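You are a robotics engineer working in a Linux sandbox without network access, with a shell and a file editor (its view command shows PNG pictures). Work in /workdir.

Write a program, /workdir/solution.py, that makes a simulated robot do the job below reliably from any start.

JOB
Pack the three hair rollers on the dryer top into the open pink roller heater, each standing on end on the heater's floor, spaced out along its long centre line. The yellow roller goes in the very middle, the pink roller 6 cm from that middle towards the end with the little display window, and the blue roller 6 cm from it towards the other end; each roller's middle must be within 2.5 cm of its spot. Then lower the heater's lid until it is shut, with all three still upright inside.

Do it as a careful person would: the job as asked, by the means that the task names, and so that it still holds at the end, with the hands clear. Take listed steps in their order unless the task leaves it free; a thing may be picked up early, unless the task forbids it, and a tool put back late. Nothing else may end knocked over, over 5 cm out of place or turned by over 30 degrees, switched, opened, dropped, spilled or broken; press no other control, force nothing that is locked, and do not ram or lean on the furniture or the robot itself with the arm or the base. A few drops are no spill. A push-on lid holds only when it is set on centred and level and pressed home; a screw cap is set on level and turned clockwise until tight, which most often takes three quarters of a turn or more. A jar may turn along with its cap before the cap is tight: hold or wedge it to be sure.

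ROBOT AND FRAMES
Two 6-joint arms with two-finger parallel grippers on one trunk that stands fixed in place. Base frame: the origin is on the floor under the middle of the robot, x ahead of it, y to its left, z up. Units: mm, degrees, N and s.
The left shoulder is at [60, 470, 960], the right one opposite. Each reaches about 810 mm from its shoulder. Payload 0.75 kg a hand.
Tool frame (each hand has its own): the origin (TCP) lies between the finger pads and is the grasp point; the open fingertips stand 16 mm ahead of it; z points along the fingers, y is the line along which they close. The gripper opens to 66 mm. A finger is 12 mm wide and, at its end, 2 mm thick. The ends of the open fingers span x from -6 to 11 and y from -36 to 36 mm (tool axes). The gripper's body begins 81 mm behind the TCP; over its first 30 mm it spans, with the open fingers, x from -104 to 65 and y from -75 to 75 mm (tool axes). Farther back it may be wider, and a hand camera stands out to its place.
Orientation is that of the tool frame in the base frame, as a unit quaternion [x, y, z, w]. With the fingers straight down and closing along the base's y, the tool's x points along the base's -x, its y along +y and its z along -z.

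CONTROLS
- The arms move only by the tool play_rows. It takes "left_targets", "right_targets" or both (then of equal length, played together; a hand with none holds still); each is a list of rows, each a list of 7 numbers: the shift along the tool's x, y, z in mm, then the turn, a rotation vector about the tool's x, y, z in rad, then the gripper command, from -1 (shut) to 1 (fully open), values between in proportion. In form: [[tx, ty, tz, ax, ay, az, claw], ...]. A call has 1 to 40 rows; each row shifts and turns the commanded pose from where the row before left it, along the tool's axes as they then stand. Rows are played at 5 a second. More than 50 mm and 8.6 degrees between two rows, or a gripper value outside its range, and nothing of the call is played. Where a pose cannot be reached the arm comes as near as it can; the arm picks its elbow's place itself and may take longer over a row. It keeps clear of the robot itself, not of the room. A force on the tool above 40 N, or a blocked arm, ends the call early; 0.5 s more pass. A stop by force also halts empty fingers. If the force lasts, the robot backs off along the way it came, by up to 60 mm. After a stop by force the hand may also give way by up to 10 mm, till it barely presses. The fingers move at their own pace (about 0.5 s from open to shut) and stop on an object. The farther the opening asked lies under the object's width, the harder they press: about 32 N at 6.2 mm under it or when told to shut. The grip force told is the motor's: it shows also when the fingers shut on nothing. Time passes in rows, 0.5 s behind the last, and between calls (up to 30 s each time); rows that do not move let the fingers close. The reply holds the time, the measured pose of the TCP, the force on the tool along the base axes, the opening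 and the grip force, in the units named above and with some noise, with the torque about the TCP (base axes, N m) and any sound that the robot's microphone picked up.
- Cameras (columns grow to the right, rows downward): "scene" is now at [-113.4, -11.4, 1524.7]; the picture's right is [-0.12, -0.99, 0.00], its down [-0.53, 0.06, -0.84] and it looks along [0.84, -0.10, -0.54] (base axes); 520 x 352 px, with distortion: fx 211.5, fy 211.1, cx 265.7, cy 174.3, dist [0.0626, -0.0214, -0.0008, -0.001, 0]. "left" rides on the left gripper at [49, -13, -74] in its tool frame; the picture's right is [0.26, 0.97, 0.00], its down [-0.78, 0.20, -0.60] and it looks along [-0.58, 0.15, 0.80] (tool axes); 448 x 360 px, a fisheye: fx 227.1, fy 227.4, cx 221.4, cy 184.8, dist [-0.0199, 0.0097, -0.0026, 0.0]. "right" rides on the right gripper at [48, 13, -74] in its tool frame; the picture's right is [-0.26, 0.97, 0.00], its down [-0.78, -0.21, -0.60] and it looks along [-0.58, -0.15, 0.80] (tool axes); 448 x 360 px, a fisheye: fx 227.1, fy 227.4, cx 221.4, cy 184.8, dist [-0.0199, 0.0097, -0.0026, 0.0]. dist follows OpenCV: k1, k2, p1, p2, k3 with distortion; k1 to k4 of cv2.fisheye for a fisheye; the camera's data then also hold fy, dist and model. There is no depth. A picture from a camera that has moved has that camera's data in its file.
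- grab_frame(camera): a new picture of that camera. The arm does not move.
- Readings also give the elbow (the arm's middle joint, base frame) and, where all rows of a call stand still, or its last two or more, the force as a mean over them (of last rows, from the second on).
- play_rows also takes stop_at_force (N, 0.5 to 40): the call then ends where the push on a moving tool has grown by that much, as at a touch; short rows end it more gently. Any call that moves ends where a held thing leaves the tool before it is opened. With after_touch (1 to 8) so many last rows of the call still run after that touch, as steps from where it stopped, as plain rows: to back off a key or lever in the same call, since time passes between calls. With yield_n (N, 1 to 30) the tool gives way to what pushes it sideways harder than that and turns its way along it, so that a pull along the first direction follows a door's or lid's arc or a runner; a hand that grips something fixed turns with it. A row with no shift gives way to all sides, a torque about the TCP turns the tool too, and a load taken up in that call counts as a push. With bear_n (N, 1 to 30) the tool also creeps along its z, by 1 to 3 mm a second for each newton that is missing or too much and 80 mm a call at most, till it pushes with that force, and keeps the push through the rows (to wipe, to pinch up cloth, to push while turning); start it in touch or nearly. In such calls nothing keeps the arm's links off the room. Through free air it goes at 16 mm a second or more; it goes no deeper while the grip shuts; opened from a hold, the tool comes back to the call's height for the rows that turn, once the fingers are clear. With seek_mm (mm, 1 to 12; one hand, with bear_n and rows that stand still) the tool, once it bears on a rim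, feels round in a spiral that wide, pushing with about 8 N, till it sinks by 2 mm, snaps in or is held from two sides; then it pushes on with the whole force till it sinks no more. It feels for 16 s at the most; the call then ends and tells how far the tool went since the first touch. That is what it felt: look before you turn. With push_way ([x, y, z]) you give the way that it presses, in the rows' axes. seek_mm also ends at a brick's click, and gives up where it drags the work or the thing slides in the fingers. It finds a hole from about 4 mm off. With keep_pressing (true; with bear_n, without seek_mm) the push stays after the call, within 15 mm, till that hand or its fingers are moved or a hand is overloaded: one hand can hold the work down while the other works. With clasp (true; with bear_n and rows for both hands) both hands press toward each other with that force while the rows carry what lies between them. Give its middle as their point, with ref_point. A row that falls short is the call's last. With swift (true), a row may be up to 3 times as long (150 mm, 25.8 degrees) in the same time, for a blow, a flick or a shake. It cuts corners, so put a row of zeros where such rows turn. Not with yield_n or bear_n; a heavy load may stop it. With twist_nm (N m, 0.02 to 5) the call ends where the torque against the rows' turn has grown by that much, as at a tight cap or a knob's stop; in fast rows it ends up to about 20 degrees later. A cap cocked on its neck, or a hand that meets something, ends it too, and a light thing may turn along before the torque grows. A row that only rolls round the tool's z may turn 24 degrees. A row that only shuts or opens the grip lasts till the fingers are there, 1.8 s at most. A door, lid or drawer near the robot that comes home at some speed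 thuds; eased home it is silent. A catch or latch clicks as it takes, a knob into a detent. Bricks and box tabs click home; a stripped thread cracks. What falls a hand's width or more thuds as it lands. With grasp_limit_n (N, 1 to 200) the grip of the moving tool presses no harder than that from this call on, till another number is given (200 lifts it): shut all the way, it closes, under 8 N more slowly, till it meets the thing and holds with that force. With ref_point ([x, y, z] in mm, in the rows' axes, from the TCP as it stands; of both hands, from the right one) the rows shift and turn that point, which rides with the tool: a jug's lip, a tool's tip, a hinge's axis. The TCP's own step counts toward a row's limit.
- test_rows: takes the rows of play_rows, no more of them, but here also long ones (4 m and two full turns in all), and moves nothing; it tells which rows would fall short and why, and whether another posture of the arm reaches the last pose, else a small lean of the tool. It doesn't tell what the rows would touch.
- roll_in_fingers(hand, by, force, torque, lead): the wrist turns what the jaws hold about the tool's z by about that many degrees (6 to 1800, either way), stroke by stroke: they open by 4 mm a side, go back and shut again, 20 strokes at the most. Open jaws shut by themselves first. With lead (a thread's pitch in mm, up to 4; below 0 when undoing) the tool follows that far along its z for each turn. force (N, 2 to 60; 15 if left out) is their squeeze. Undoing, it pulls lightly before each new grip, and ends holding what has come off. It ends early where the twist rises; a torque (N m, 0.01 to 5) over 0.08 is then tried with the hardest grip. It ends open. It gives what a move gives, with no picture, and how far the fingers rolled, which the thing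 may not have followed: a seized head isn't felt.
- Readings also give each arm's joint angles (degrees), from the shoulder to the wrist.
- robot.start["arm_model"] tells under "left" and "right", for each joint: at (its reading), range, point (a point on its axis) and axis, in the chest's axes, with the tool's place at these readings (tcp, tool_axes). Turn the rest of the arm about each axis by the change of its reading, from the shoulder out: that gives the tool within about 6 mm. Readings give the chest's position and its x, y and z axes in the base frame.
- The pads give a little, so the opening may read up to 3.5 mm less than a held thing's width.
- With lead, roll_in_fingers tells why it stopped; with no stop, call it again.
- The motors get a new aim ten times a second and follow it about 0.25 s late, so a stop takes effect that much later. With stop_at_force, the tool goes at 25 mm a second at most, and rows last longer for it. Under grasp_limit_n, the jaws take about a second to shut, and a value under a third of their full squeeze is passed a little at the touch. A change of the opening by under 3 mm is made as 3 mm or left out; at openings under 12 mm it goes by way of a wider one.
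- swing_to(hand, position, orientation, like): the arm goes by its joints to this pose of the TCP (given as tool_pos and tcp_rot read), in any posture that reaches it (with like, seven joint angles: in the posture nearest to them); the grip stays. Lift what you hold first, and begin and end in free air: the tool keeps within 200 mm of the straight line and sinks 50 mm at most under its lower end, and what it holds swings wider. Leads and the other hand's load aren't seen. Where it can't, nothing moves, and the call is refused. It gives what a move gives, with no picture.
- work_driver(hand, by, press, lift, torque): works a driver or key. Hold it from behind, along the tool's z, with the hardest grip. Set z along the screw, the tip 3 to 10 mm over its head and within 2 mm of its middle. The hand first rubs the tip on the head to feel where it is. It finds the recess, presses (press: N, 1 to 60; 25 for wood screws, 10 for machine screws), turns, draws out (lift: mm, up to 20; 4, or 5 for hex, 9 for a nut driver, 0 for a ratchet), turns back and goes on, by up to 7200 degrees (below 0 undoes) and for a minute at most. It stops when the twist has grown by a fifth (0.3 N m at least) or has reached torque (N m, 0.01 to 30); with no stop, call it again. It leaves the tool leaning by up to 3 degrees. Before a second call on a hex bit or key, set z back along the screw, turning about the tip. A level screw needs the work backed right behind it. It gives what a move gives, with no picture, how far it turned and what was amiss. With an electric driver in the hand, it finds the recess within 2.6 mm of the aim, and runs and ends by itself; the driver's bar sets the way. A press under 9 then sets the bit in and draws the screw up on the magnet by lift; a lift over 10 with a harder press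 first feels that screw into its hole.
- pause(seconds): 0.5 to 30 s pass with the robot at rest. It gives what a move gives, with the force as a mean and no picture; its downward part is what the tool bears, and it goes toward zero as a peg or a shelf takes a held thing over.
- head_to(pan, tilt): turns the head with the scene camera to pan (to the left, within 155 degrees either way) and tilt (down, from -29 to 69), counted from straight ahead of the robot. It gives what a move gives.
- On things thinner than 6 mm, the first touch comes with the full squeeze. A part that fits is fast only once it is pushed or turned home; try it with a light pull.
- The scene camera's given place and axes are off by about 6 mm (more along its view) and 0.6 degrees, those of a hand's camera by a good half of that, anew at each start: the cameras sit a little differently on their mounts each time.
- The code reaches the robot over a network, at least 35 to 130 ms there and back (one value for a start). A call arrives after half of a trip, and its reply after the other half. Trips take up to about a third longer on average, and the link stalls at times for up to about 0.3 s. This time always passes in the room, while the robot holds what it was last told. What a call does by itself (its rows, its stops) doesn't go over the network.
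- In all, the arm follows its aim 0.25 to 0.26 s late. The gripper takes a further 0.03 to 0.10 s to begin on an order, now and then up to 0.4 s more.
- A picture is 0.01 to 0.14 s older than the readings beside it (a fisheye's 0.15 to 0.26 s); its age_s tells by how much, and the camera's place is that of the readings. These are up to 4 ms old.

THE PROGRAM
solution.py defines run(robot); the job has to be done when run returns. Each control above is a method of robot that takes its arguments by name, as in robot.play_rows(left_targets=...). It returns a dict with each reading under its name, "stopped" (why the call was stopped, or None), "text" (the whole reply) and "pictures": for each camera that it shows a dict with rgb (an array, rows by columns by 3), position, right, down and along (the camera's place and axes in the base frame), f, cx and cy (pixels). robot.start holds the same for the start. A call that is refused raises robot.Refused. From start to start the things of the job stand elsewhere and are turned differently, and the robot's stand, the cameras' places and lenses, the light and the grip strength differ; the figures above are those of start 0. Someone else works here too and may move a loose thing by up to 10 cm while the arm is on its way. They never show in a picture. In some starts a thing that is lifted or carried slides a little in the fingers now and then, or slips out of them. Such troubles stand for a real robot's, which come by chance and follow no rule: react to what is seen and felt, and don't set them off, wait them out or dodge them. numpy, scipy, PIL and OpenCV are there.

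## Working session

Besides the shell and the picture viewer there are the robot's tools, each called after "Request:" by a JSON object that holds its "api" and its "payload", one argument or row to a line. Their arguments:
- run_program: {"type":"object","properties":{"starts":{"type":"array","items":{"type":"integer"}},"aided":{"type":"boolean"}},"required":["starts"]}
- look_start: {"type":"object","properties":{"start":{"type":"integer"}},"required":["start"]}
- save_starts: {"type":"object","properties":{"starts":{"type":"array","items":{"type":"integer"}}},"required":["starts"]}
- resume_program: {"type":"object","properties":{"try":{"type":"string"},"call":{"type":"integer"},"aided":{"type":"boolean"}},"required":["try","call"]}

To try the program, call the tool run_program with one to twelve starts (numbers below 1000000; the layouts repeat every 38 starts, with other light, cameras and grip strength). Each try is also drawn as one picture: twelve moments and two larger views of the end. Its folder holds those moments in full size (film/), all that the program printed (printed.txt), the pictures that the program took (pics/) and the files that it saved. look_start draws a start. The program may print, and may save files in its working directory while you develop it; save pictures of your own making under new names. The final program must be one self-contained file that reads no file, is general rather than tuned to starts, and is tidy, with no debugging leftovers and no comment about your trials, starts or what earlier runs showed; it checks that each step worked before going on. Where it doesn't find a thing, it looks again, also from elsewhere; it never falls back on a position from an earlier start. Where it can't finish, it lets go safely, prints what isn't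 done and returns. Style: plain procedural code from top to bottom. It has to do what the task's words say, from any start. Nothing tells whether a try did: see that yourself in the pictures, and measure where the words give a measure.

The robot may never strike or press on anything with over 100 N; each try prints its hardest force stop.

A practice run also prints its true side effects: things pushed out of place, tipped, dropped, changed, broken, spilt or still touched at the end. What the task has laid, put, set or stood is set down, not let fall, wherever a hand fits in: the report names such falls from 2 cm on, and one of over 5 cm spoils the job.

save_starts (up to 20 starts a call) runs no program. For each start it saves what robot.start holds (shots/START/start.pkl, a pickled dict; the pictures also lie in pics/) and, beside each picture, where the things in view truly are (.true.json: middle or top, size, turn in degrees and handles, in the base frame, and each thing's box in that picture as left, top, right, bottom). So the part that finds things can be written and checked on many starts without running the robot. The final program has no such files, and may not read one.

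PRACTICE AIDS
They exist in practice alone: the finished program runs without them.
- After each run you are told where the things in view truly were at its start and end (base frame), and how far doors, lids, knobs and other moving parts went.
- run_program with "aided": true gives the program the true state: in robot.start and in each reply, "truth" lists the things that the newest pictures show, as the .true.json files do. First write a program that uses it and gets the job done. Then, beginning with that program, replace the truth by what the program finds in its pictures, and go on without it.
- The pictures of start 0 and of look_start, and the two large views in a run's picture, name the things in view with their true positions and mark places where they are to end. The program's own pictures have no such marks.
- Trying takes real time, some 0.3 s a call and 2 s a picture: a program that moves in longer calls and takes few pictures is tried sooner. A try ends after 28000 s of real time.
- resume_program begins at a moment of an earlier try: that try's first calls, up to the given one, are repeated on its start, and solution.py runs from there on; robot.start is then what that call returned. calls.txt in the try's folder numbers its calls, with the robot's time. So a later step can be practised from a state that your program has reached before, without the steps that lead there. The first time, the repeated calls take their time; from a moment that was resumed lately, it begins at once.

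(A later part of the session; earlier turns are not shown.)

```bash
cd /workdir && python3 dev/build.py && wc -l src/* solution.py && ls && cat dev/build.py dev/brief.sh
```

```text
1633 lines
    78 src/a_const.py
   155 src/b_geom.py
   305 src/c_vision.py
   251 src/d_look.py
   195 src/e_move.py
   219 src/f_plan.py
   366 src/g_steps.py
    26 src/y_run.py
    38 src/z_debug.py
  1633 solution.py
  3266 total
dev
pics
runs
shots
solution.py
src
start0
tmp
import glob,sys
final='final' in sys.argv
fs=sorted(glob.glob('/workdir/src/[a-z]_*.py'))
src=''.join(open(f).read() for f in fs if not(final and 'z_' in f))
if final: src=''.join(l for l in src.splitlines(True) if '#DBG' not in l)
open('/workdir/solution.py','w').write(src); compile(src,'solution.py','exec'); print(len(src.splitlines()),'lines')
#!/bin/bash
# compact story of a run
awk '/^  move/{if(match($0,/err \[[^]]*\]/)) e=substr($0,RSTART+4,RLENGTH-4); t=$5; next}
/^  look/{l=($3=="JOLT")?"J"$4:$3; next}
/^  saw/{s=s substr($2,1,1); if($0~/LYING/)s=s"!L"; next}
/^  top/{s=s" "substr($2,1,1) $(NF-2)*1000; next}
/^  load/{ld=" ld"$(NF-2); next}
/LOAD CH/{ld=ld"*"; next}
/\(dbg/{gsub(/\)/,"",$2); printf "{%s %s %s%s}",$2,l,s,ld; s="";ld=""; next}
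/^  (travel|mount|expected|lid scan)/{next}
/^(left|right|chest|head|stops|stopped)/{next}
/^  gap/{if($2==0||$2==39){printf "<g%s e%s>",$4,e}; next}
/^plan/{p=$0; sub(/.*grasps/,"",p); next}
/^PICK/{printf "\nt%.0f %s",t,$0; s=""; next}
{printf " |%s ",substr($0,1,60); s=""}' runs/$1/log.txt | sed 's/  */ /g; s/\[ /[/g; s/array//g; s/ }/}/g' | uniq -c -f1 | sed 's/^ *1 //' | cut -c1-900 | head -${2:-22}; echo
```

```bash
cd /workdir && cat src/a_const.py src/b_geom.py src/e_move.py
```

```text
"""Packs the three hair rollers into the roller heater and shuts its lid.

Places are in the heater's frame, in mm and degrees: the origin lies on the dryer top under the
middle of the tub, x points to the hinge, y to the end with the display and z up. Each arm finds
its own relation to that frame by fitting the heater's outline in the pictures of its hand camera.
"""
from functools import lru_cache
from itertools import product

import cv2
import numpy as np
from scipy.ndimage import map_coordinates
from scipy.optimize import least_squares

X, Y, Z = np.eye(3)

# The arms. Joints: waist, shoulder, elbow, forearm roll, wrist pitch, wrist roll.
SHOULDERS = {"left": np.array([60.0, 470.0, 960.0]), "right": np.array([60.0, -470.0, 960.0])}
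UPPER_ARM, FOREARM, WRIST_TO_TCP, ELBOW_OFFSET, LINK_RADIUS = 305.94, 300.0, 200.0, 11.31, 42.0
JOINT_LOW = np.array([-100.0, -60.0, 16.0, -168.0, 18.0, -170.0])
JOINT_HIGH = np.array([100.0, 79.0, 150.0, 168.0, 122.0, 170.0])
STRETCHED_ELBOW = 38.0
# How far a joint's command leads its reading: six sags, then six frictions. Their doubt and their
# drift go on with six numbers for the shift and turn of the commanded pose itself.
LEAD = np.array([0, -1.4, -0.3, 0, -0.06, 0, 0.12, 1.1, 0.31, 0.11, 0.15, 0.12])
LEAD_DOUBT = np.array([0.05, 0.1, 0.15, 0.1, 0.1, 0.05, 0.03, 0.15, 0.08, 0.03, 0.04, 0.03, 1, 1, 1, 0.15, 0.15, 0.15])
LEAD_DRIFT = np.array([9, 36, 18, 18, 18, 18, 0, 39, 12, 0, 0, 0, 115, 115, 115, 12, 12, 12]) / 1000
# An arm's calibration: joint offsets, the hand's offset, the heater's place and its yaw.
CALIBRATION_DOUBT = np.array([1, 1, 1, 3, 3, 3, 2.5, 2.5, 2.5, 12, 12, 6, 2.5])
CALIBRATION_DRIFT = np.array([0.1, 0.15, 0.15, 0.4, 0.4, 0.4, 0.3, 0.3, 0.3, 0.5, 0.5, 0.5, 0.05])
CALIBRATION_JOLT = np.array([0, 0, 0, 0, 0, 0, 0, 0, 0, 12, 12, 0, 4])
# Sections of a finger: z, lowest x, highest x and thickness, in the tool's axes.
FINGER = np.array([[16, -4, 9, 2.5], [-26, -17, 20, 20.5], [-42, -25, 25, 26], [-50, -28, 27, 27],
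                   [-58, -23, 23, 28], [-76, -22, 22, 28]])
HAND_BLOCKS = [((-24, -75, -105), (24, 75, -78)), ((24, -26, -90), (65, 26, -66)),
               ((-104, -21, -135), (-24, 21, -90))]

# The heater. The lid's parts are in its own axes: out from the hinge, along the hinge, upward.
DRYER_HEIGHT = 915.0
TUB = ((-55.3, -100, 5.6), (55.3, 100, 89))
LEDGE = ((-95.3, -100, 4), (-50, 100, 36.6))
LID_PLATE = ((0.4, -99.7, -1.7), (110, 99.7, 2.8))
LID_TAB = ((105, -29.1, -3.2), (126.2, 29.1, 3.8))
HINGE = np.array([55.0, 0.0, 94.0])
DISPLAY, DISPLAY_HALF = np.array([-76.4, 60.0, 37.3]), (8.9, 25.9)
BUTTON, BUTTON_RADIUS = np.array([-76.0, -75.0, 37.8]), 13.2
TUB_FLOOR = 16.0
LID_OPEN, LID_LIFTED, LID_LOWERED, LID_SHUT = 100, 30, 9, 3
# Boxes that the arms keep out of: the tub's four walls, its floor and the ledge with its button;
HEATER_PARTS = np.array([
    [(-55, -96, 0), (-50, 96, 89)], [(50, -96, 0), (55, 96, 89)],
    [(-51, -100, 0), (51, -95, 89)], [(-51, 95, 0), (51, 100, 89)],
    [(-55, -100, 0), (55, 100, TUB_FLOOR)], [(-96, -100, 0), (-50, 100, 44)]], float)
# the dryer, its panel, the side wall, the cabinets, the lip balm and the cord.
ROOM_PARTS = np.array([
    [(-220, -900, -500), (900, 900, 0)], [(330, -900, 0), (900, 900, 900)],
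    [(-260, -900, 0), (900, -585, 900)], [(50, -900, 470), (900, 900, 900)],
    [(100, 170, 0), (120, 190, 68)], [(215, -200, 0), (300, -60, 30)]], float)
WORKSPACE = ((-220, -470, 0), (340, 400, 90))
# Where a standing roller's foot may not show: in the tub's dark depth and behind the cord.
SHADES = [((-50, -95, 0), (50, 95, 55)), ((55, -200, 0), (300, 30, 14))]

# The rollers. A tint is (red - green, blue - green) over the brightest channel; each roller's has
# a spread, and weights that give 1 on the roller and about 0 on the dryer and the heater.
ROLLER_RADIUS, ROLLER_LENGTH, SPOT_TOLERANCE = 15.7, 60.0, 21.0
SPOTS = {"pink": np.array([0.0, 60.0]), "blue": np.array([0.0, -60.0]), "yellow": np.zeros(2)}
TINTS = {"pink": ((0.28, 0.08), 0.14, (2.2, 5.6)), "blue": ((-0.24, 0.34), 0.2, (-1.3, 2.0)),
         "yellow": ((0.12, -0.56), 0.25, (-0.3, -1.85))}
# A roller is held with this point of the pads on its axis, a little under its top. Only a hand that
# leans little fits into the tub; one that leans more grips deeper, and is followed by a regrasp.
GRIP_POINT, GRIP_FORCE = np.array([2.5, 0.0, 4.0]), 20.0
GRIP_DEPTHS = {lean: 7.0 if lean <= 40 else 11.0 for lean in range(20, 76, 5)}
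TUB_LEANS = range(20, 41, 5)
PICK_GAP, RELEASE_GAP, AMPLE_ROOM = 50, 39, 7.5
# Openings for coming in on a roller, each with the most that its room can count for.
PICK_GAPS = ((PICK_GAP, 16.0), (41, 5.0), (37, 2.5))
# The lid is led by fingers astride its side edge, this far out from the hinge and in from the edge.
FINGERTIP, LID_HOLD, LID_INSET, LID_GAP = np.array([2.5, 0.0, 16.0]), 90.0, 14.0, 13


# ---------------------------------------------------------------- geometry and kinematics

def unit(v):
    return v / (np.linalg.norm(v, axis=-1, keepdims=True) + 1e-12)


def spin(axis, angle):
    return cv2.Rodrigues(np.radians(angle) * np.asarray(axis, float))[0]


def rotation_vector(rotation):
    return cv2.Rodrigues(np.ascontiguousarray(rotation))[0].ravel()


def angle_between(a, b):
    return np.degrees(np.arctan2(np.linalg.norm(np.cross(a, b)), a @ b))


def swing(a, b):
    """The smallest rotation that takes direction a to direction b."""
    return spin(unit(np.cross(a, b)), angle_between(a, b))


def aim(heading, lean):
    """Tool axes with the fingers leaning from straight down towards a heading."""
    return spin(Z, heading) @ spin(Y, 180 - lean)


def forward(hand, q):
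    """The TCP, the tool's axes and the elbow in the base frame."""
    upper = spin(Z, q[0]) @ spin(Y, q[1])
    fore = upper @ spin(Y, q[2])
    tool = fore @ spin(Z, q[3]) @ spin(Y, q[4]) @ spin(Z, q[5])
    elbow = SHOULDERS[hand] + UPPER_ARM * upper[:, 2]
    return elbow + FOREARM * fore[:, 2] + WRIST_TO_TCP * tool[:, 2], tool, elbow


def jacobian(hand, q):
    """How the tool shifts and turns with each joint."""
    tcp, tool, _ = forward(hand, q)
    poses = [forward(hand, q + step)[:2] for step in 0.01 * np.eye(6)]
    return np.array([np.r_[at - tcp, np.degrees(rotation_vector(axes @ tool.T))] for at, axes in poses]).T / 0.01


def inverse(hand, tcp, tool):
    wrist = tcp - WRIST_TO_TCP * tool[:, 2] - SHOULDERS[hand]
    cosine = (wrist @ wrist - UPPER_ARM ** 2 - FOREARM ** 2) / (2 * UPPER_ARM * FOREARM)
    bend = np.arccos(np.clip(cosine, -1, 1))
    lift = (np.arctan2(np.hypot(wrist[0], wrist[1]), wrist[2])
            - np.arctan2(FOREARM * np.sin(bend), UPPER_ARM + FOREARM * np.cos(bend)))
    q = np.degrees([np.arctan2(wrist[1], wrist[0]), lift, bend])
    m = (spin(Z, q[0]) @ spin(Y, q[1] + q[2])).T @ tool
    return np.r_[q, np.degrees([np.arctan2(m[1, 2], m[0, 2]), np.arccos(np.clip(m[2, 2], -1, 1)),
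                                np.arctan2(m[2, 1], -m[2, 0])])]


def true_pose(arm, q, calibration=None):
    """Where the TCP, the tool's axes and the elbow really are, in the heater's frame."""
    c = arm["calibration"] if calibration is None else calibration
    tcp, tool, elbow = forward(arm["hand"], q + c[:6])
    back = spin(Z, -c[12])
    return back @ (tcp + tool @ c[6:9] - c[9:12]), back @ tool, back @ (elbow - c[9:12])


def joints_for(arm, tcp, tool, give=0):
    """Joint readings that put the tool at a pose, or None. It may tilt by `give` to reach it."""
    c = arm["calibration"]
    turn = spin(Z, c[12])
    tcp, tool = turn @ tcp + c[9:12], turn @ tool
    outward = unit(np.cross(tool[:, 2], tcp - SHOULDERS[arm["hand"]]))
    for tilt in range(give + 1):
        tilted = spin(outward, tilt) @ tool
        q = inverse(arm["hand"], tcp - tilted @ c[6:9], tilted) - c[:6]
        if np.all(q >= JOINT_LOW) and np.all(q <= JOINT_HIGH):
            return q
    return None


def lid_axes(angle):
    return spin(Y, angle) * [-1, 1, 1]


def heater_boxes(lid):
    """Origin, axes and corners of the tub, the ledge, the lid's plate and its tab."""
    frames = [(np.zeros(3), np.eye(3))] * 2 + [(HINGE, lid_axes(lid))] * 2
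    return [(*frame, *np.array(box, float)) for frame, box in zip(frames, (TUB, LEDGE, LID_PLATE, LID_TAB))]


def roller_rims(centre, axis, count=36):
    angles = np.linspace(0, 2 * np.pi, count, endpoint=False)
    ring = ROLLER_RADIUS * np.c_[np.cos(angles), np.sin(angles), np.zeros(count)]
    rims = np.r_[ring + Z * ROLLER_LENGTH / 2, ring - Z * ROLLER_LENGTH / 2]
    return centre + rims @ swing(Z, axis).T


def rectangle(x0, x1, y0, y1, z, pitch):
    xs, ys = (np.linspace(a, b, int((b - a) / pitch) + 2) for a, b in ((x0, x1), (y0, y1)))
    return [(x, y, z) for x in xs for y in (y0, y1)] + [(x, y, z) for x in (x0, x1) for y in ys[1:-1]]


@lru_cache(maxsize=None)
def finger_points(gap):
    """Points on the finger on the tool's +y side."""
    points = []
    for z in np.r_[16:-40:-4, -40:-77:-9]:
        x0, x1, thickness = (np.interp(-z, -FINGER[:, 0], FINGER[:, k]) for k in (1, 2, 3))
        points += rectangle(x0, x1, gap / 2, gap / 2 + thickness, z, 9)
    return np.array(points)


@lru_cache(maxsize=None)
def hand_points(gap):
    blocks = [point for low, high in HAND_BLOCKS for z in np.linspace(low[2], high[2], 3)
              for point in rectangle(low[0], high[0], low[1], high[1], z, 11)]
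    return np.r_[finger_points(gap), finger_points(gap) * [1, -1, 1], blocks]


def box_distance(points, low, high):
    outside = np.moveaxis(np.maximum(low - points, points - high), -1, 0).copy()
    return np.sqrt((np.maximum(outside, 0) ** 2).sum(0)) + np.minimum(outside.max(0), 0)


def obstacles(job, but=None):
    """The boxes (as origins, axes, low and high corners) and the rollers to keep clear of."""
    boxes = [(np.zeros(3), np.eye(3), *box) for box in HEATER_PARTS] + heater_boxes(job["lid"])[2:]
    boxes += [(*job["room"], *box) for box in ROOM_PARTS]
    return ([np.array(column) for column in zip(*boxes)],
            [roller for colour, roller in job["rollers"].items() if colour != but])


def obstacle_distance(points, things):
    """How far each point is from the nearest of these things."""
    (origins, axes, lows, highs), rollers = things
    distances = list(box_distance((points - origins[:, None]) @ axes, lows[:, None], highs[:, None]))
    half = np.array([ROLLER_RADIUS, ROLLER_LENGTH / 2])
    for centre, axis in rollers:
        along = (points - centre) @ axis
        across = np.linalg.norm(points - centre - along[:, None] * axis, axis=1)
        distances.append(box_distance(np.c_[across, along], -half, half))
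    return np.min(distances, axis=0)


def clearance(arm, q, gap, things, load=None):
    """The room left around the hand, its load and the forearm in a posture."""
    tcp, tool, elbow = true_pose(arm, q)
    points = hand_points(round(gap))
    if load is not None:
        points = np.r_[points, roller_rims(*load, 12)]
    wrist = tcp - WRIST_TO_TCP * tool[:, 2]
    links = np.r_[np.linspace(tcp - 130 * tool[:, 2], wrist, 4), np.linspace(wrist, elbow, 12)]
    distances = obstacle_distance(np.r_[links, tcp + points @ tool.T], things)
    distances[:len(links)] -= LINK_RADIUS
    return distances.min()


# ---------------------------------------------------------------- moving

def joints_of(reply, hand):
    """An arm's joint readings, counted as forward() counts them."""
    waist, shoulder, _, elbow, roll, pitch, twist = reply[hand + "_joint angles"]
    side = -1 if hand == "left" else 1
    return np.array([side * waist, shoulder + ELBOW_OFFSET, elbow - ELBOW_OFFSET, side * roll, pitch, side * twist])


def new_arm(start, hand, heater):
    q = joints_of(start, hand)
    tcp, tool, _ = forward(hand, q)
    return {"hand": hand, "q": q, "home": q, "way": np.zeros(6), "lead": LEAD, "lead doubt": np.diag(LEAD_DOUBT ** 2),
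            "sent": (tcp + [-0.7, 0, 2.5], spin(Y, -0.45) @ tool), "learnt at": tcp,
            "gap": start[hand + "_finger_gap"], "claw": 1.0, "holds": None, "load": None,
            "camera": placed(view_of(start["pictures"][hand]), -tool.T @ tcp, tool.T),
            "mount": np.zeros(3), "mount known": False, "calibrated": False, "white": np.array([1.1, 1.0, 0.93]),
            "calibration": np.r_[np.zeros(9), heater], "doubt": np.diag(CALIBRATION_DOUBT ** 2), "looked from": q}


def is_parked(arm):
    return np.abs(arm["q"] - arm["home"]).max() < 4


def lead_terms(hand, q, way):
    """Turns sags and frictions into each joint's lead. The shoulder's grow as the arm stretches."""
    tcp, tool, _ = forward(hand, q)
    stretch = (np.hypot(*(tcp - 100 * tool[:, 2] - SHOULDERS[hand])[:2]) / 550 - 1) * np.eye(6)[1]
    return np.c_[np.diag(1 + 1.3 * stretch), np.diag(way * (1 + 0.7 * stretch))]


def learn_lead(arm, command, moved, distance):
    """Kalman update of the leads and of the commanded pose, from the joints that have just moved."""
    hand, tcp = arm["hand"], forward(arm["hand"], command)[0]
    carry = np.eye(18)
    carry[12:15, 15:] = np.radians(np.cross(np.eye(3), arm["learnt at"] - tcp))
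    doubt = carry @ arm["lead doubt"] @ carry.T + np.diag(LEAD_DRIFT ** 2 * np.repeat([distance / 20, 1], [12, 6]))
    terms, to_joints = lead_terms(hand, arm["q"], arm["way"]), np.linalg.inv(jacobian(hand, command))
    noise = (to_joints * np.repeat([0.54, 0.115], 3) ** 2 @ to_joints.T + np.diag([0.065, 0.13, 0.1, 0.065, 0.065, 0.065]) ** 2)
    slopes, surprise = np.c_[terms, -to_joints][moved], (command - arm["q"] - terms @ arm["lead"])[moved]
    gain = doubt @ slopes.T @ np.linalg.inv(slopes @ doubt @ slopes.T + noise[moved][:, moved])
    change = gain @ surprise
    arm["lead"], arm["lead doubt"], arm["learnt at"] = arm["lead"] + change[:12], doubt - gain @ slopes @ doubt, tcp
    arm["sent"] = arm["sent"][0] + change[12:15], spin(change[15:], 1) @ arm["sent"][1]


def play(job, arm, rows, **options):
    """Plays rows with the claw as it is and takes in the readings. Returns why it stopped, or None."""
    hand = arm["hand"]
    rows = [[float(v) for v in (*row, arm["claw"])] for row in rows]
    for first in range(0, len(rows), 40):
        reply = job["robot"].play_rows(**{hand + "_targets": rows[first:first + 40]}, **options)
        arm["q"], arm["gap"] = joints_of(reply, hand), reply[hand + "_finger_gap"]
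        job["last"] = reply  #DBG
        "heard" in reply["text"] and note("HEARD", reply["text"].split("heard")[1][:60])  #DBG
        if reply["stopped"]:
            note("STOPPED", reply["stopped"][:70], reply["time"], arm["q"], reply[hand + "_contact_force"])  #DBG
            if "left the tool" in reply["stopped"]:
                arm["gap"] = 0
            arm["way"] = np.zeros(6)
            arm["sent"] = forward(hand, arm["q"] + 0.73 * lead_terms(hand, arm["q"], arm["way"]) @ arm["lead"])[:2]
            arm["lead doubt"] = arm["lead doubt"] + np.diag(np.repeat([0, 8, 1.5], [12, 3, 3]) ** 2)
            arm["learnt at"] = arm["sent"][0]
            return reply["stopped"]
    return None


def set_gap(job, arm, gap, **options):
    arm["claw"] = gap / 33.0 - 1
    play(job, arm, np.zeros((3, 6)), **options)
    note("  gap", gap, "->", arm["gap"], job["last"][arm["hand"] + "_grip_force"])  #DBG


def rows_to(arm, command):
    """Rows that take the commanded pose to that of a posture."""
    (tcp, tool), (next_tcp, next_tool, _) = arm["sent"], forward(arm["hand"], command)
    arm["sent"], turn = (next_tcp, next_tool), rotation_vector(tool.T @ next_tool)
    parts = int(max(np.linalg.norm(next_tcp - tcp) / 45, np.degrees(np.linalg.norm(turn)) / 8)) + 1
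    return [np.r_[(next_tcp - tcp) @ tool @ cv2.Rodrigues(turn * part / parts)[0], turn] / parts for part in range(parts)]


def move(job, arm, path, pace=25.0, touching=False, resumes=6):
    """Goes through a list of postures, `pace` mm a row. Returns whether it got to the last one.

    A joint only follows once its command leads it by its friction, so that lead is added in
    whichever way the joint has to go. On a stretched arm friction alone can read as a force that
    stops the call; there the rest of the path is taken up again.
    """
    hand, start, here = arm["hand"], arm["q"], arm["q"]
    rows, passed, turned_at = [], [], start
    for index, goal in enumerate(path):
        way = np.where(np.abs(goal - here) > 0.06, np.sign(goal - here), arm["way"])
        turned_at = np.where(way == arm["way"], turned_at, here)
        length = np.linalg.norm(forward(hand, goal)[0] - forward(hand, here)[0])
        steps = int(max(length, 5 * np.abs(goal - here).max()) / pace) + 1
        for q in np.linspace(here, goal, steps + 1)[int(index > 0 and np.all(way == arm["way"])):]:
            rows += rows_to(arm, q + lead_terms(hand, q, way) @ arm["lead"])
            passed.append((q, index))
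        arm["way"], here = way, goal
    command = here + lead_terms(hand, here, arm["way"]) @ arm["lead"]
    stopped = play(job, arm, rows + [np.zeros(6)] * 2)
    if stopped:
        index = min(passed, key=lambda row: np.linalg.norm(row[0] - arm["q"]))[1]
        stretched = arm["q"][2] < STRETCHED_ELBOW and not touching and "left the tool" not in stopped
        return stretched and resumes > 0 and move(job, arm, path[index:], pace, resumes=resumes - 1)
    note("  move", hand, len(rows), "t", job["last"]["time"], "at", true_pose(arm, arm["q"])[0], "err", true_pose(arm, arm["q"])[0] - true_pose(arm, here)[0], "dq", (arm["q"] - here).round(2).tolist(), "gap", arm["gap"], "F", job["last"][hand + "_contact_force"])  #DBG
    dump("moves", hand, arm["sent"], start, turned_at, arm["q"], here, command - here, arm["way"], touching, job["last"][hand + "_tool_pos"], job["last"][hand + "_tcp_rot"], job["last"][hand + "_contact_force"])  #DBG
    moved = arm["way"] * (arm["q"] - turned_at) > 0.12
    if moved.any() and not touching:
        learn_lead(arm, command, moved, np.abs(here - start).max())
    return True


def settle(job, arm, goal, tolerance=(1.8, 1.8, 3.0)):
    """Repeats small moves till the TCP has come to rest at the goal, within a tolerance for each axis."""
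    wanted, wanted_tool, _ = true_pose(arm, goal)
    for _ in range(3):
        tcp, tool, _ = true_pose(arm, arm["q"])
        miss = np.r_[spin(Z, arm["calibration"][12]) @ (wanted - tcp), np.degrees(rotation_vector(wanted_tool @ tool.T))]
        if np.linalg.norm(miss[:3] / tolerance) < 1:
            break
        slopes = jacobian(arm["hand"], arm["q"])
        step = np.linalg.solve(slopes.T @ slopes + 0.7 * np.eye(6), slopes.T @ miss)
        if not move(job, arm, [arm["q"] + step], pace=8):
            return False
    return True


def straight(arm, start, end, tool, give=0):
    """Postures along a straight line, without its start, or None if it is out of reach."""
    steps = int(np.linalg.norm(end - start) / 15) + 2
    path = [joints_for(arm, tcp, tool, give) for tcp in np.linspace(start, end, steps)[1:]]
    return None if any(q is None for q in path) else path


def postures_along(route):
    return (q for a, b in zip(route, route[1:])
            for q in np.linspace(a, b, int(np.abs((b - a) * [1, 1, 1, 0.4, 0.5, 0.3]).max() / 1.5) + 2)[1:])


def routes_to(arm, goal):
    """Lists of postures that lead to a goal: direct, raised, drawn back or by the resting place."""
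    start = arm["q"]
    ends = [true_pose(arm, q)[0] for q in (start, goal)]
    routes = [[start, goal]]
    for rise, back, shares in product((0, 30, 60, 100, 160, 220), (0, 40, 90, 160),
                                      ((0.5,), (0,), (1,), (0.2, 0.8), (0, 1), (0, 0.25, 0.5, 0.75, 1))):
        vias = []
        for share in shares:
            tool = true_pose(arm, start + share * (goal - start))[1]
            offset = rise * Z - back * unit(tool[:, 2] * [1, 1, 0] + 0.2 * X)
            vias.append(joints_for(arm, ends[0] + share * (ends[1] - ends[0]) + offset, tool, 20))
        if all(q is not None for q in vias):
            routes.append([start, *vias, goal])
            if shares == (0, 1):
                routes.append([start, vias[0], arm["home"], vias[1], goal])
    return routes


def route_length(arm, route):
    return np.linalg.norm(np.diff([forward(arm["hand"], q)[0] for q in route], axis=0), axis=1).sum()


def travel(job, arm, goal, margin=22):
    """Goes to a posture by the shortest route that keeps a margin; near a tight end, less will do."""
    things, routes = obstacles(job), sorted(routes_to(arm, goal), key=lambda route: route_length(arm, route))
    ends = [(q, clearance(arm, q, arm["gap"], things, arm["load"])) for q in (arm["q"], goal)]

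    def is_clear(q, ample, slack, growth):
        enough = min(ample, *(room - slack + growth * route_length(arm, [end, q]) for end, room in ends))
        return clearance(arm, q, arm["gap"], things, arm["load"]) >= enough

    for demand, route in product(((margin, 2, 0.15), (margin / 2, 3, 0.05), (margin / 3, 4, 0)), routes):
        if all(is_clear(q, *demand) for q in postures_along(route)):
            note("  travel", len(route) - 2, "vias, demand", demand)  #DBG
            return move(job, arm, route[1:])
    note("  NO ROUTE", ends)  #DBG
    return False


def approach(job, arm, goal, gap, margin=22):
    """Brings an empty hand to a posture and an opening. The fingers are only spread once they are there."""
    if gap < arm["gap"] - 3:
        set_gap(job, arm, gap)
    arrived = park(job, arm) and travel(job, arm, goal, margin)
    if arrived and abs(gap - arm["gap"]) > 2:
        set_gap(job, arm, gap)
    return arrived


def park(job, but=None):
    """Takes the arms to their resting places, so that the dryer top is free for the other one."""
    return all([is_parked(arm) or travel(job, arm, arm["home"], 40) for arm in job["arms"].values() if arm is not but])
```

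```bash
cd /workdir && cat src/f_plan.py src/y_run.py src/z_debug.py
```

```text
# ---------------------------------------------------------------- choosing grasps and places

def load_at(lean, edgeward=0):
    """Centre and upward axis, in the tool's axes, of a roller taken at this lean."""
    axis = aim(0, lean).T @ Z
    return GRIP_POINT + edgeward * X - axis * (ROLLER_LENGTH / 2 - GRIP_DEPTHS[lean]), axis


def strain(path):
    """A penalty for postures near the ends of the joints' ranges."""
    spare = np.minimum(np.array(path) - JOINT_LOW, JOINT_HIGH - np.array(path)).min(0)
    return 0.25 * np.maximum([0, 4, 16, 10, 12, 10] - spare, 0).sum() + np.abs(path[0][3:]) @ [0.01, 0, 0.004]


def grasps(job, colour, roller, choices, step=3):
    """For each (hand, lean), the best way to take a roller: (score, load, tool axes, gap).

    Close behind the tub's front wall, a roller can only be held towards the pads' lower edge.
    """
    (centre, axis), things, best = roller, obstacles(job, colour), {}
    ends, shifts = (1,) if axis is Z else (1, -1), (0, 3, 6, 8.5) if in_tub(centre) else (0,)
    for (hand, lean), end, edgeward, heading in product(choices, ends, shifts, range(-180, 180, step)):
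        arm, load, tool = job["arms"][hand], load_at(lean, edgeward), swing(Z, end * axis) @ aim(heading, lean)
        tcp = centre - tool @ load[0]
        q = joints_for(arm, tcp, tool) if tool[2, 2] < -0.2 else None
        if q is None:
            continue
        cost, least = strain([q]) + 12 * abs(tool[2, 1]) + 0.05 * edgeward ** 2, best.get((hand, lean), [-np.inf])[0]
        if PICK_GAPS[0][1] - cost <= least or clearance(arm, q, 2 * ROLLER_RADIUS, things) < -1:
            continue
        path = [q] + [joints_for(arm, tcp - back * tool[:, 2], tool, back // 10) for back in (35, 80)]
        for gap, room in PICK_GAPS:
            for q in path:
                if room > max(-1, least + cost):
                    room = -np.inf if q is None else min(room, clearance(arm, q, gap, things))
            if room > max(-1, least + cost):
                least, best[hand, lean] = room - cost, (room - cost, load, tool, gap)
    return best


def standing_pose(load, place, heading, tilt):
    """TCP and tool axes that stand the load on a place, with the tool leaning `tilt` too much."""
    centre, axis = load
    tool = aim(0, np.degrees(np.arctan2(-axis[0], -axis[2])))
    tool = spin(Z, heading) @ spin(Y, -tilt) @ swing(tool @ axis, Z) @ tool
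    lowest = (roller_rims(centre, axis) @ tool[2]).min()
    return np.r_[place[:2] - (tool @ centre)[:2], place[2] - lowest], tool


def hover_height(place):
    return TUB[1][2] - TUB_FLOOR + 15 if in_tub(place) else 45


def over(arm, tcp, tool, height):
    """The posture at a height on the way down to a pose; higher up it lies a little nearer."""
    back = unit(tool[:, 2] * [1, 1, 0]) * 0.25 * max(height - 25, 0)
    return joints_for(arm, tcp + height * Z - back, tool, int(max(height - 10, 0) / 6))


def choose_lift(job, arm, height):
    """Postures that lift the load by a height, slanting back or ahead where that leaves more room."""
    (tcp, tool, _), things, best = true_pose(arm, arm["q"]), obstacles(job), (-np.inf, [arm["q"]])
    for slope in (0, -0.2, -0.4, 0.5, 1, 2):
        back = slope * unit(tool[:, 2] * [1, 1, 0])
        path = [over(arm, tcp - (rise - 4) * back, tool, rise) for rise in np.linspace(0, height, 6)[1:]]
        path = [q for q in path if q is not None]
        room = sum(min(clearance(arm, q, arm["gap"], things, arm["load"]), AMPLE_ROOM) for q in path)
        if path and room > best[0] + 1:
            best = room, path
    return best[1]


def rate_setting(arm, load, setting, things, least):
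    """The room on the way down to a place and out again, less the strain; -inf if under `least`."""
    tcp, tool = standing_pose(load, *setting)
    room, cost = AMPLE_ROOM, None
    for height in (0, 15, 45, 70, hover_height(setting[0]), -3):
        q = over(arm, tcp, tool, height)
        if q is None:
            return -np.inf
        cost = strain([q]) if cost is None else cost
        if room - cost > least and height >= 0:
            held = (2 * ROLLER_RADIUS, things, load) if height else (RELEASE_GAP, things)
            room = min(room, clearance(arm, q, *held))
        if room < 1.5 or room - cost <= least:
            return -np.inf
    return room - cost


def best_setting(job, arm, colour, load, places, tilts=(0,)):
    """The best score and (place, heading, tilt) for standing a load on one of the (place, cost) pairs."""
    things, best = obstacles(job, colour), (-np.inf, None)
    for tilt, (place, cost), heading in product(tilts, places, sorted(range(-90, 91, 10), key=abs)):
        cost += 0.08 * tilt ** 2
        if AMPLE_ROOM - cost > best[0]:
            score = rate_setting(arm, load, (place, heading, tilt), things, best[0] + cost) - cost
            if score > best[0]:
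                best = score, (place, heading, tilt)
    return best


def tub_places(colour):
    """Places near a roller's spot, each with a cost for how far off it lies."""
    spot = SPOTS[colour]
    inward = -np.sign(spot[1]) * np.array([0, 4, 8, 11]) if spot[1] else (0, -4, 4)
    places = [(np.r_[spot + [x, y], TUB_FLOOR], 0.02 * (x * x + y * y)) for x, y in product((0, 5, 10), inward)]
    return sorted(places, key=lambda place: place[1])


def tub_scores(job, colour):
    """The (hand, lean) pairs that can stand the roller on its spot well enough, with their scores."""
    scores = {(hand, lean): best_setting(job, arm, colour, load_at(lean), tub_places(colour))[0]
              for (hand, arm), lean in product(job["arms"].items(), TUB_LEANS)}
    enough = min(max(scores.values()) - 1.5, 2.5)
    return {key: score for key, score in scores.items() if score > enough}


def staging_places(job, colour, fits, near):
    """Free places beside the heater from which a roller can be taken again and put in, with costs."""
    things, places = obstacles(job, colour), []
    for x, y in product((-145, -85, -30, 25), (-225, -170, -85, 0, 85, 170, 225)):
        centre = np.array([x, y, ROLLER_LENGTH / 2])
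        if on_dryer(centre) and obstacle_distance(centre[None] + 30 * Z, things)[0] > 50:
            options = grasps(job, colour, (centre, Z), fits, 20)
            score = max((min(grasp[0], 10) + fits[key] for key, grasp in options.items()), default=0)
            places.append((np.array([x, y, 0.0]), 20 - score + 0.015 * np.linalg.norm(centre - near)))
    return sorted(places, key=lambda place: place[1])


def choose_grasp(job, colour):
    """(hand, load, tool axes, gap): one that fits into the tub, else one for a regrasp."""
    roller, fits = job["rollers"][colour], tub_scores(job, colour)
    options = grasps(job, colour, roller, fits)
    scores = {key: 0.5 * grasp[0] + fits[key] for key, grasp in options.items() if grasp[0] > 4}
    if fits and not scores:
        options = grasps(job, colour, roller, product(SHOULDERS, GRIP_DEPTHS))
        places = staging_places(job, colour, fits, roller[0]) if options else []
        for (hand, lean), grasp in options.items():
            score, setting = best_setting(job, job["arms"][hand], colour, load_at(lean), places)
            if setting is not None:
                scores[hand, lean] = grasp[0] + 0.3 * score + fits.get((hand, lean), -4)
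    note("plan", colour, "fits", *["%s%d:%.0f" % (k[0][0], k[1], v) for k, v in fits.items()], "grasps", *["%s%d:%.0f" % (k[0][0], k[1], v[0]) for k, v in options.items()])  #DBG
    if not scores:
        return None
    hand, lean = max(scores, key=scores.get)
    return (hand, *options[hand, lean][1:])


def choose_setting(job, arm, aside=False):
    """(place, heading, tilt) for the held roller: its spot if that can be done, else beside the heater."""
    colour, tilts = arm["holds"], (0, 3, -3, 6, -6)
    score, setting = best_setting(job, arm, colour, arm["load"], tub_places(colour), tilts)
    if aside or score < 0:
        fits = tub_scores(job, colour)
        if aside or score < max(fits.values(), default=np.inf) - 4:
            places = staging_places(job, colour, fits, true_pose(arm, arm["q"])[0])
            score, setting = best_setting(job, arm, colour, arm["load"], places, tilts + (10, -10))
    note("setting %.1f" % score, setting)  #DBG
    return setting


def astride_lid(arm, angle, flip, slant, inset):
    """The posture with the fingertips either side of the lid, `inset` in from its side edge."""
    side, axes = np.sign(SHOULDERS[arm["hand"]][1]), lid_axes(angle)
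    along, across = axes @ [-np.sin(np.radians(slant)), -side * np.cos(np.radians(slant)), 0], flip * axes[:, 2]
    tool = np.c_[np.cross(across, along), across, along]
    edge = HINGE + axes @ [LID_HOLD, side * LID_PLATE[1][1], 0.5]
    return joints_for(arm, edge + inset * along - tool @ FINGERTIP, tool)


def choose_leading(job, arms, end):
    """The arm and the postures that lead the lid to an angle: coming in, along its arc, and drawing out."""
    best, things = (np.inf, None), obstacles(dict(job, lid=0))
    angles = np.linspace(job["lid"], end, 13)
    for arm, flip, first, last in product(arms, (1, -1), (0, 15, 30), (0, 15, 30)):
        slants = np.linspace(first, last, 13)
        coming = [astride_lid(arm, angles[0], flip, first, inset) for inset in (-45, -15, 0, LID_INSET)]
        arc = [astride_lid(arm, angle, flip, slant, LID_INSET) for angle, slant in zip(angles, slants)]
        leaving = [astride_lid(arm, end + ease, flip, last, inset)
                   for ease, inset in ((-1.5, 7), (-2.5, 0), (-2, -12), (3, -45))]
        path = coming + arc + leaving
        if all(q is not None for q in path) and np.abs(np.diff(path, axis=0)).max() < 25:
            room = min(clearance(arm, q, LID_GAP, things) for q in coming + arc[:-2] + leaving[-1:])
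            cost = strain(path) + 0.02 * (first + last) + np.abs(arm["q"] - path[0]).max() / 100 - 0.3 * min(room, 12)
            note("  leading", arm["hand"], flip, first, last, "room %.0f cost %.1f" % (room, cost), path[3], path[-4], level=2)  #DBG
            if room > 4 and cost < best[0]:
                best = cost, (arm, coming, arc, leaving)
    return best[1]


def pressing_places(tool):
    """TCPs that bring shut fingertips down on the lid's front, to its shut height and past it."""
    tip = tool @ FINGERTIP
    lowest = (finger_points(0) @ tool[2]).min()
    return [np.array([-38 - tip[0], -tip[1], HINGE[2] + LID_PLATE[1][2] - lowest + height])
            for height in (55, 30, 12, 0, -6)]


def lifting_places(tool):
    """TCPs that bring the upper corner of shut fingertips in under the lid's tab and up along its arc."""
    under = np.array([LID_TAB[1][0] - 10, 0, LID_TAB[0][2] - 7])
    corners = [HINGE + lid_axes(0) @ (under + [back, 0, -8]) for back in (45, 20, 0)]
    corners += [HINGE + lid_axes(angle) @ under for angle in np.linspace(0, LID_LIFTED, 7)]
    return [corner - tool @ [FINGER[0, 1], 0, FINGER[0, 0]] for corner in corners]


def choose_push(job, places_for, leans):
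    """The arm and the postures for a push on the lid, of which the first three touch nothing."""
    best, things = (np.inf, None), obstacles(dict(job, lid=0))
    for arm, heading, lean in product(job["arms"].values(), range(-60, 61, 20), leans):
        tool = aim(heading, lean)
        path = [joints_for(arm, tcp, tool) for tcp in places_for(tool)]
        if all(q is not None for q in path) and all(clearance(arm, q, 0, things) > 3 for q in path[:3]):
            cost = strain(path) + 0.005 * abs(heading) + np.abs(arm["q"] - path[0]).max() / 40 + 3 * is_parked(arm)
            if cost < best[0]:
                best = cost, (arm, path)
    return best[1]


def run(robot):
    job = {"robot": robot, "arms": {}, "rollers": {}, "vague": {}, "hints": {}, "lid": LID_OPEN,
           "room": (np.zeros(3), np.eye(3)), "lost": True, "misses": 0}
    shut = False
    try:
        if find_heater(job):
            job["arms"] = {hand: new_arm(robot.start, hand, job["heater"]) for hand in SHOULDERS}
            for arm in job["arms"].values():
                leave_wall(job, arm)
            shut = pack_and_shut(job)
    except robot.Refused as refusal:
        print("The robot refused a call:", refusal)
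    try:
        finish(job)
    except robot.Refused as refusal:
        print("The hands could not be taken away:", refusal)
    if job["lost"]:
        print("The heater could not be found.")
    for colour in SPOTS:
        if is_packed(job, colour):
            print(f"The {colour} roller stands {off_spot(job, colour):.0f} mm from its spot.")
        else:
            print(f"Not done: the {colour} roller was not seen standing on its spot.")
    print("The lid is shut." if shut else "Not done: the lid is not shut.")


DEBUG = {"level": 1, "n": 0, "file": "log.txt"}
np.set_printoptions(precision=1, suppress=True, linewidth=220)


def note(*words, level=1):
    if level <= DEBUG["level"]:
        if DEBUG["file"]:
            with open(DEBUG["file"], "a") as f:
                print(*words, file=f)
        else:
            print(*words)


def draw(job, arm, image, camera, view, usable):
    im = cv2.resize((255 * np.clip(image / 255, 0, 1) ** 0.8).astype(np.uint8), None, fx=2, fy=2, interpolation=cv2.INTER_CUBIC)
    def dots(v, pts, col):
        if len(pts):
            for u in project(v, pts):
                if np.abs(u).max() < 2000:
                    cv2.circle(im, tuple(((u + .5) * 2).astype(int).tolist()), 1, col, -1)
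    dots(view, outline_pixels(view, heater_outline(view, job["lid"]), usable.astype(np.float32))[0], (0, 160, 0))
    dots(camera, finger_outline(camera, arm["gap"])[0], (0, 255, 255))
    for c, r in job["rollers"].items():
        dots(view, roller_rims(*r, 24), (255, 0, 0))
    if arm["load"] is not None:
        dots(camera, roller_rims(*arm["load"], 24), (0, 0, 255))
    DEBUG["n"] += 1
    note("  (dbg %d)" % DEBUG["n"])
    cv2.imwrite(DEBUG.get("dir", "") + "dbg_%02d.jpg" % DEBUG["n"], im[..., ::-1])


def dump(name, *things):
    import pickle
    if DEBUG["file"]:
        with open(name + ".pkl", "ab") as f:
            pickle.dump(things, f)
```

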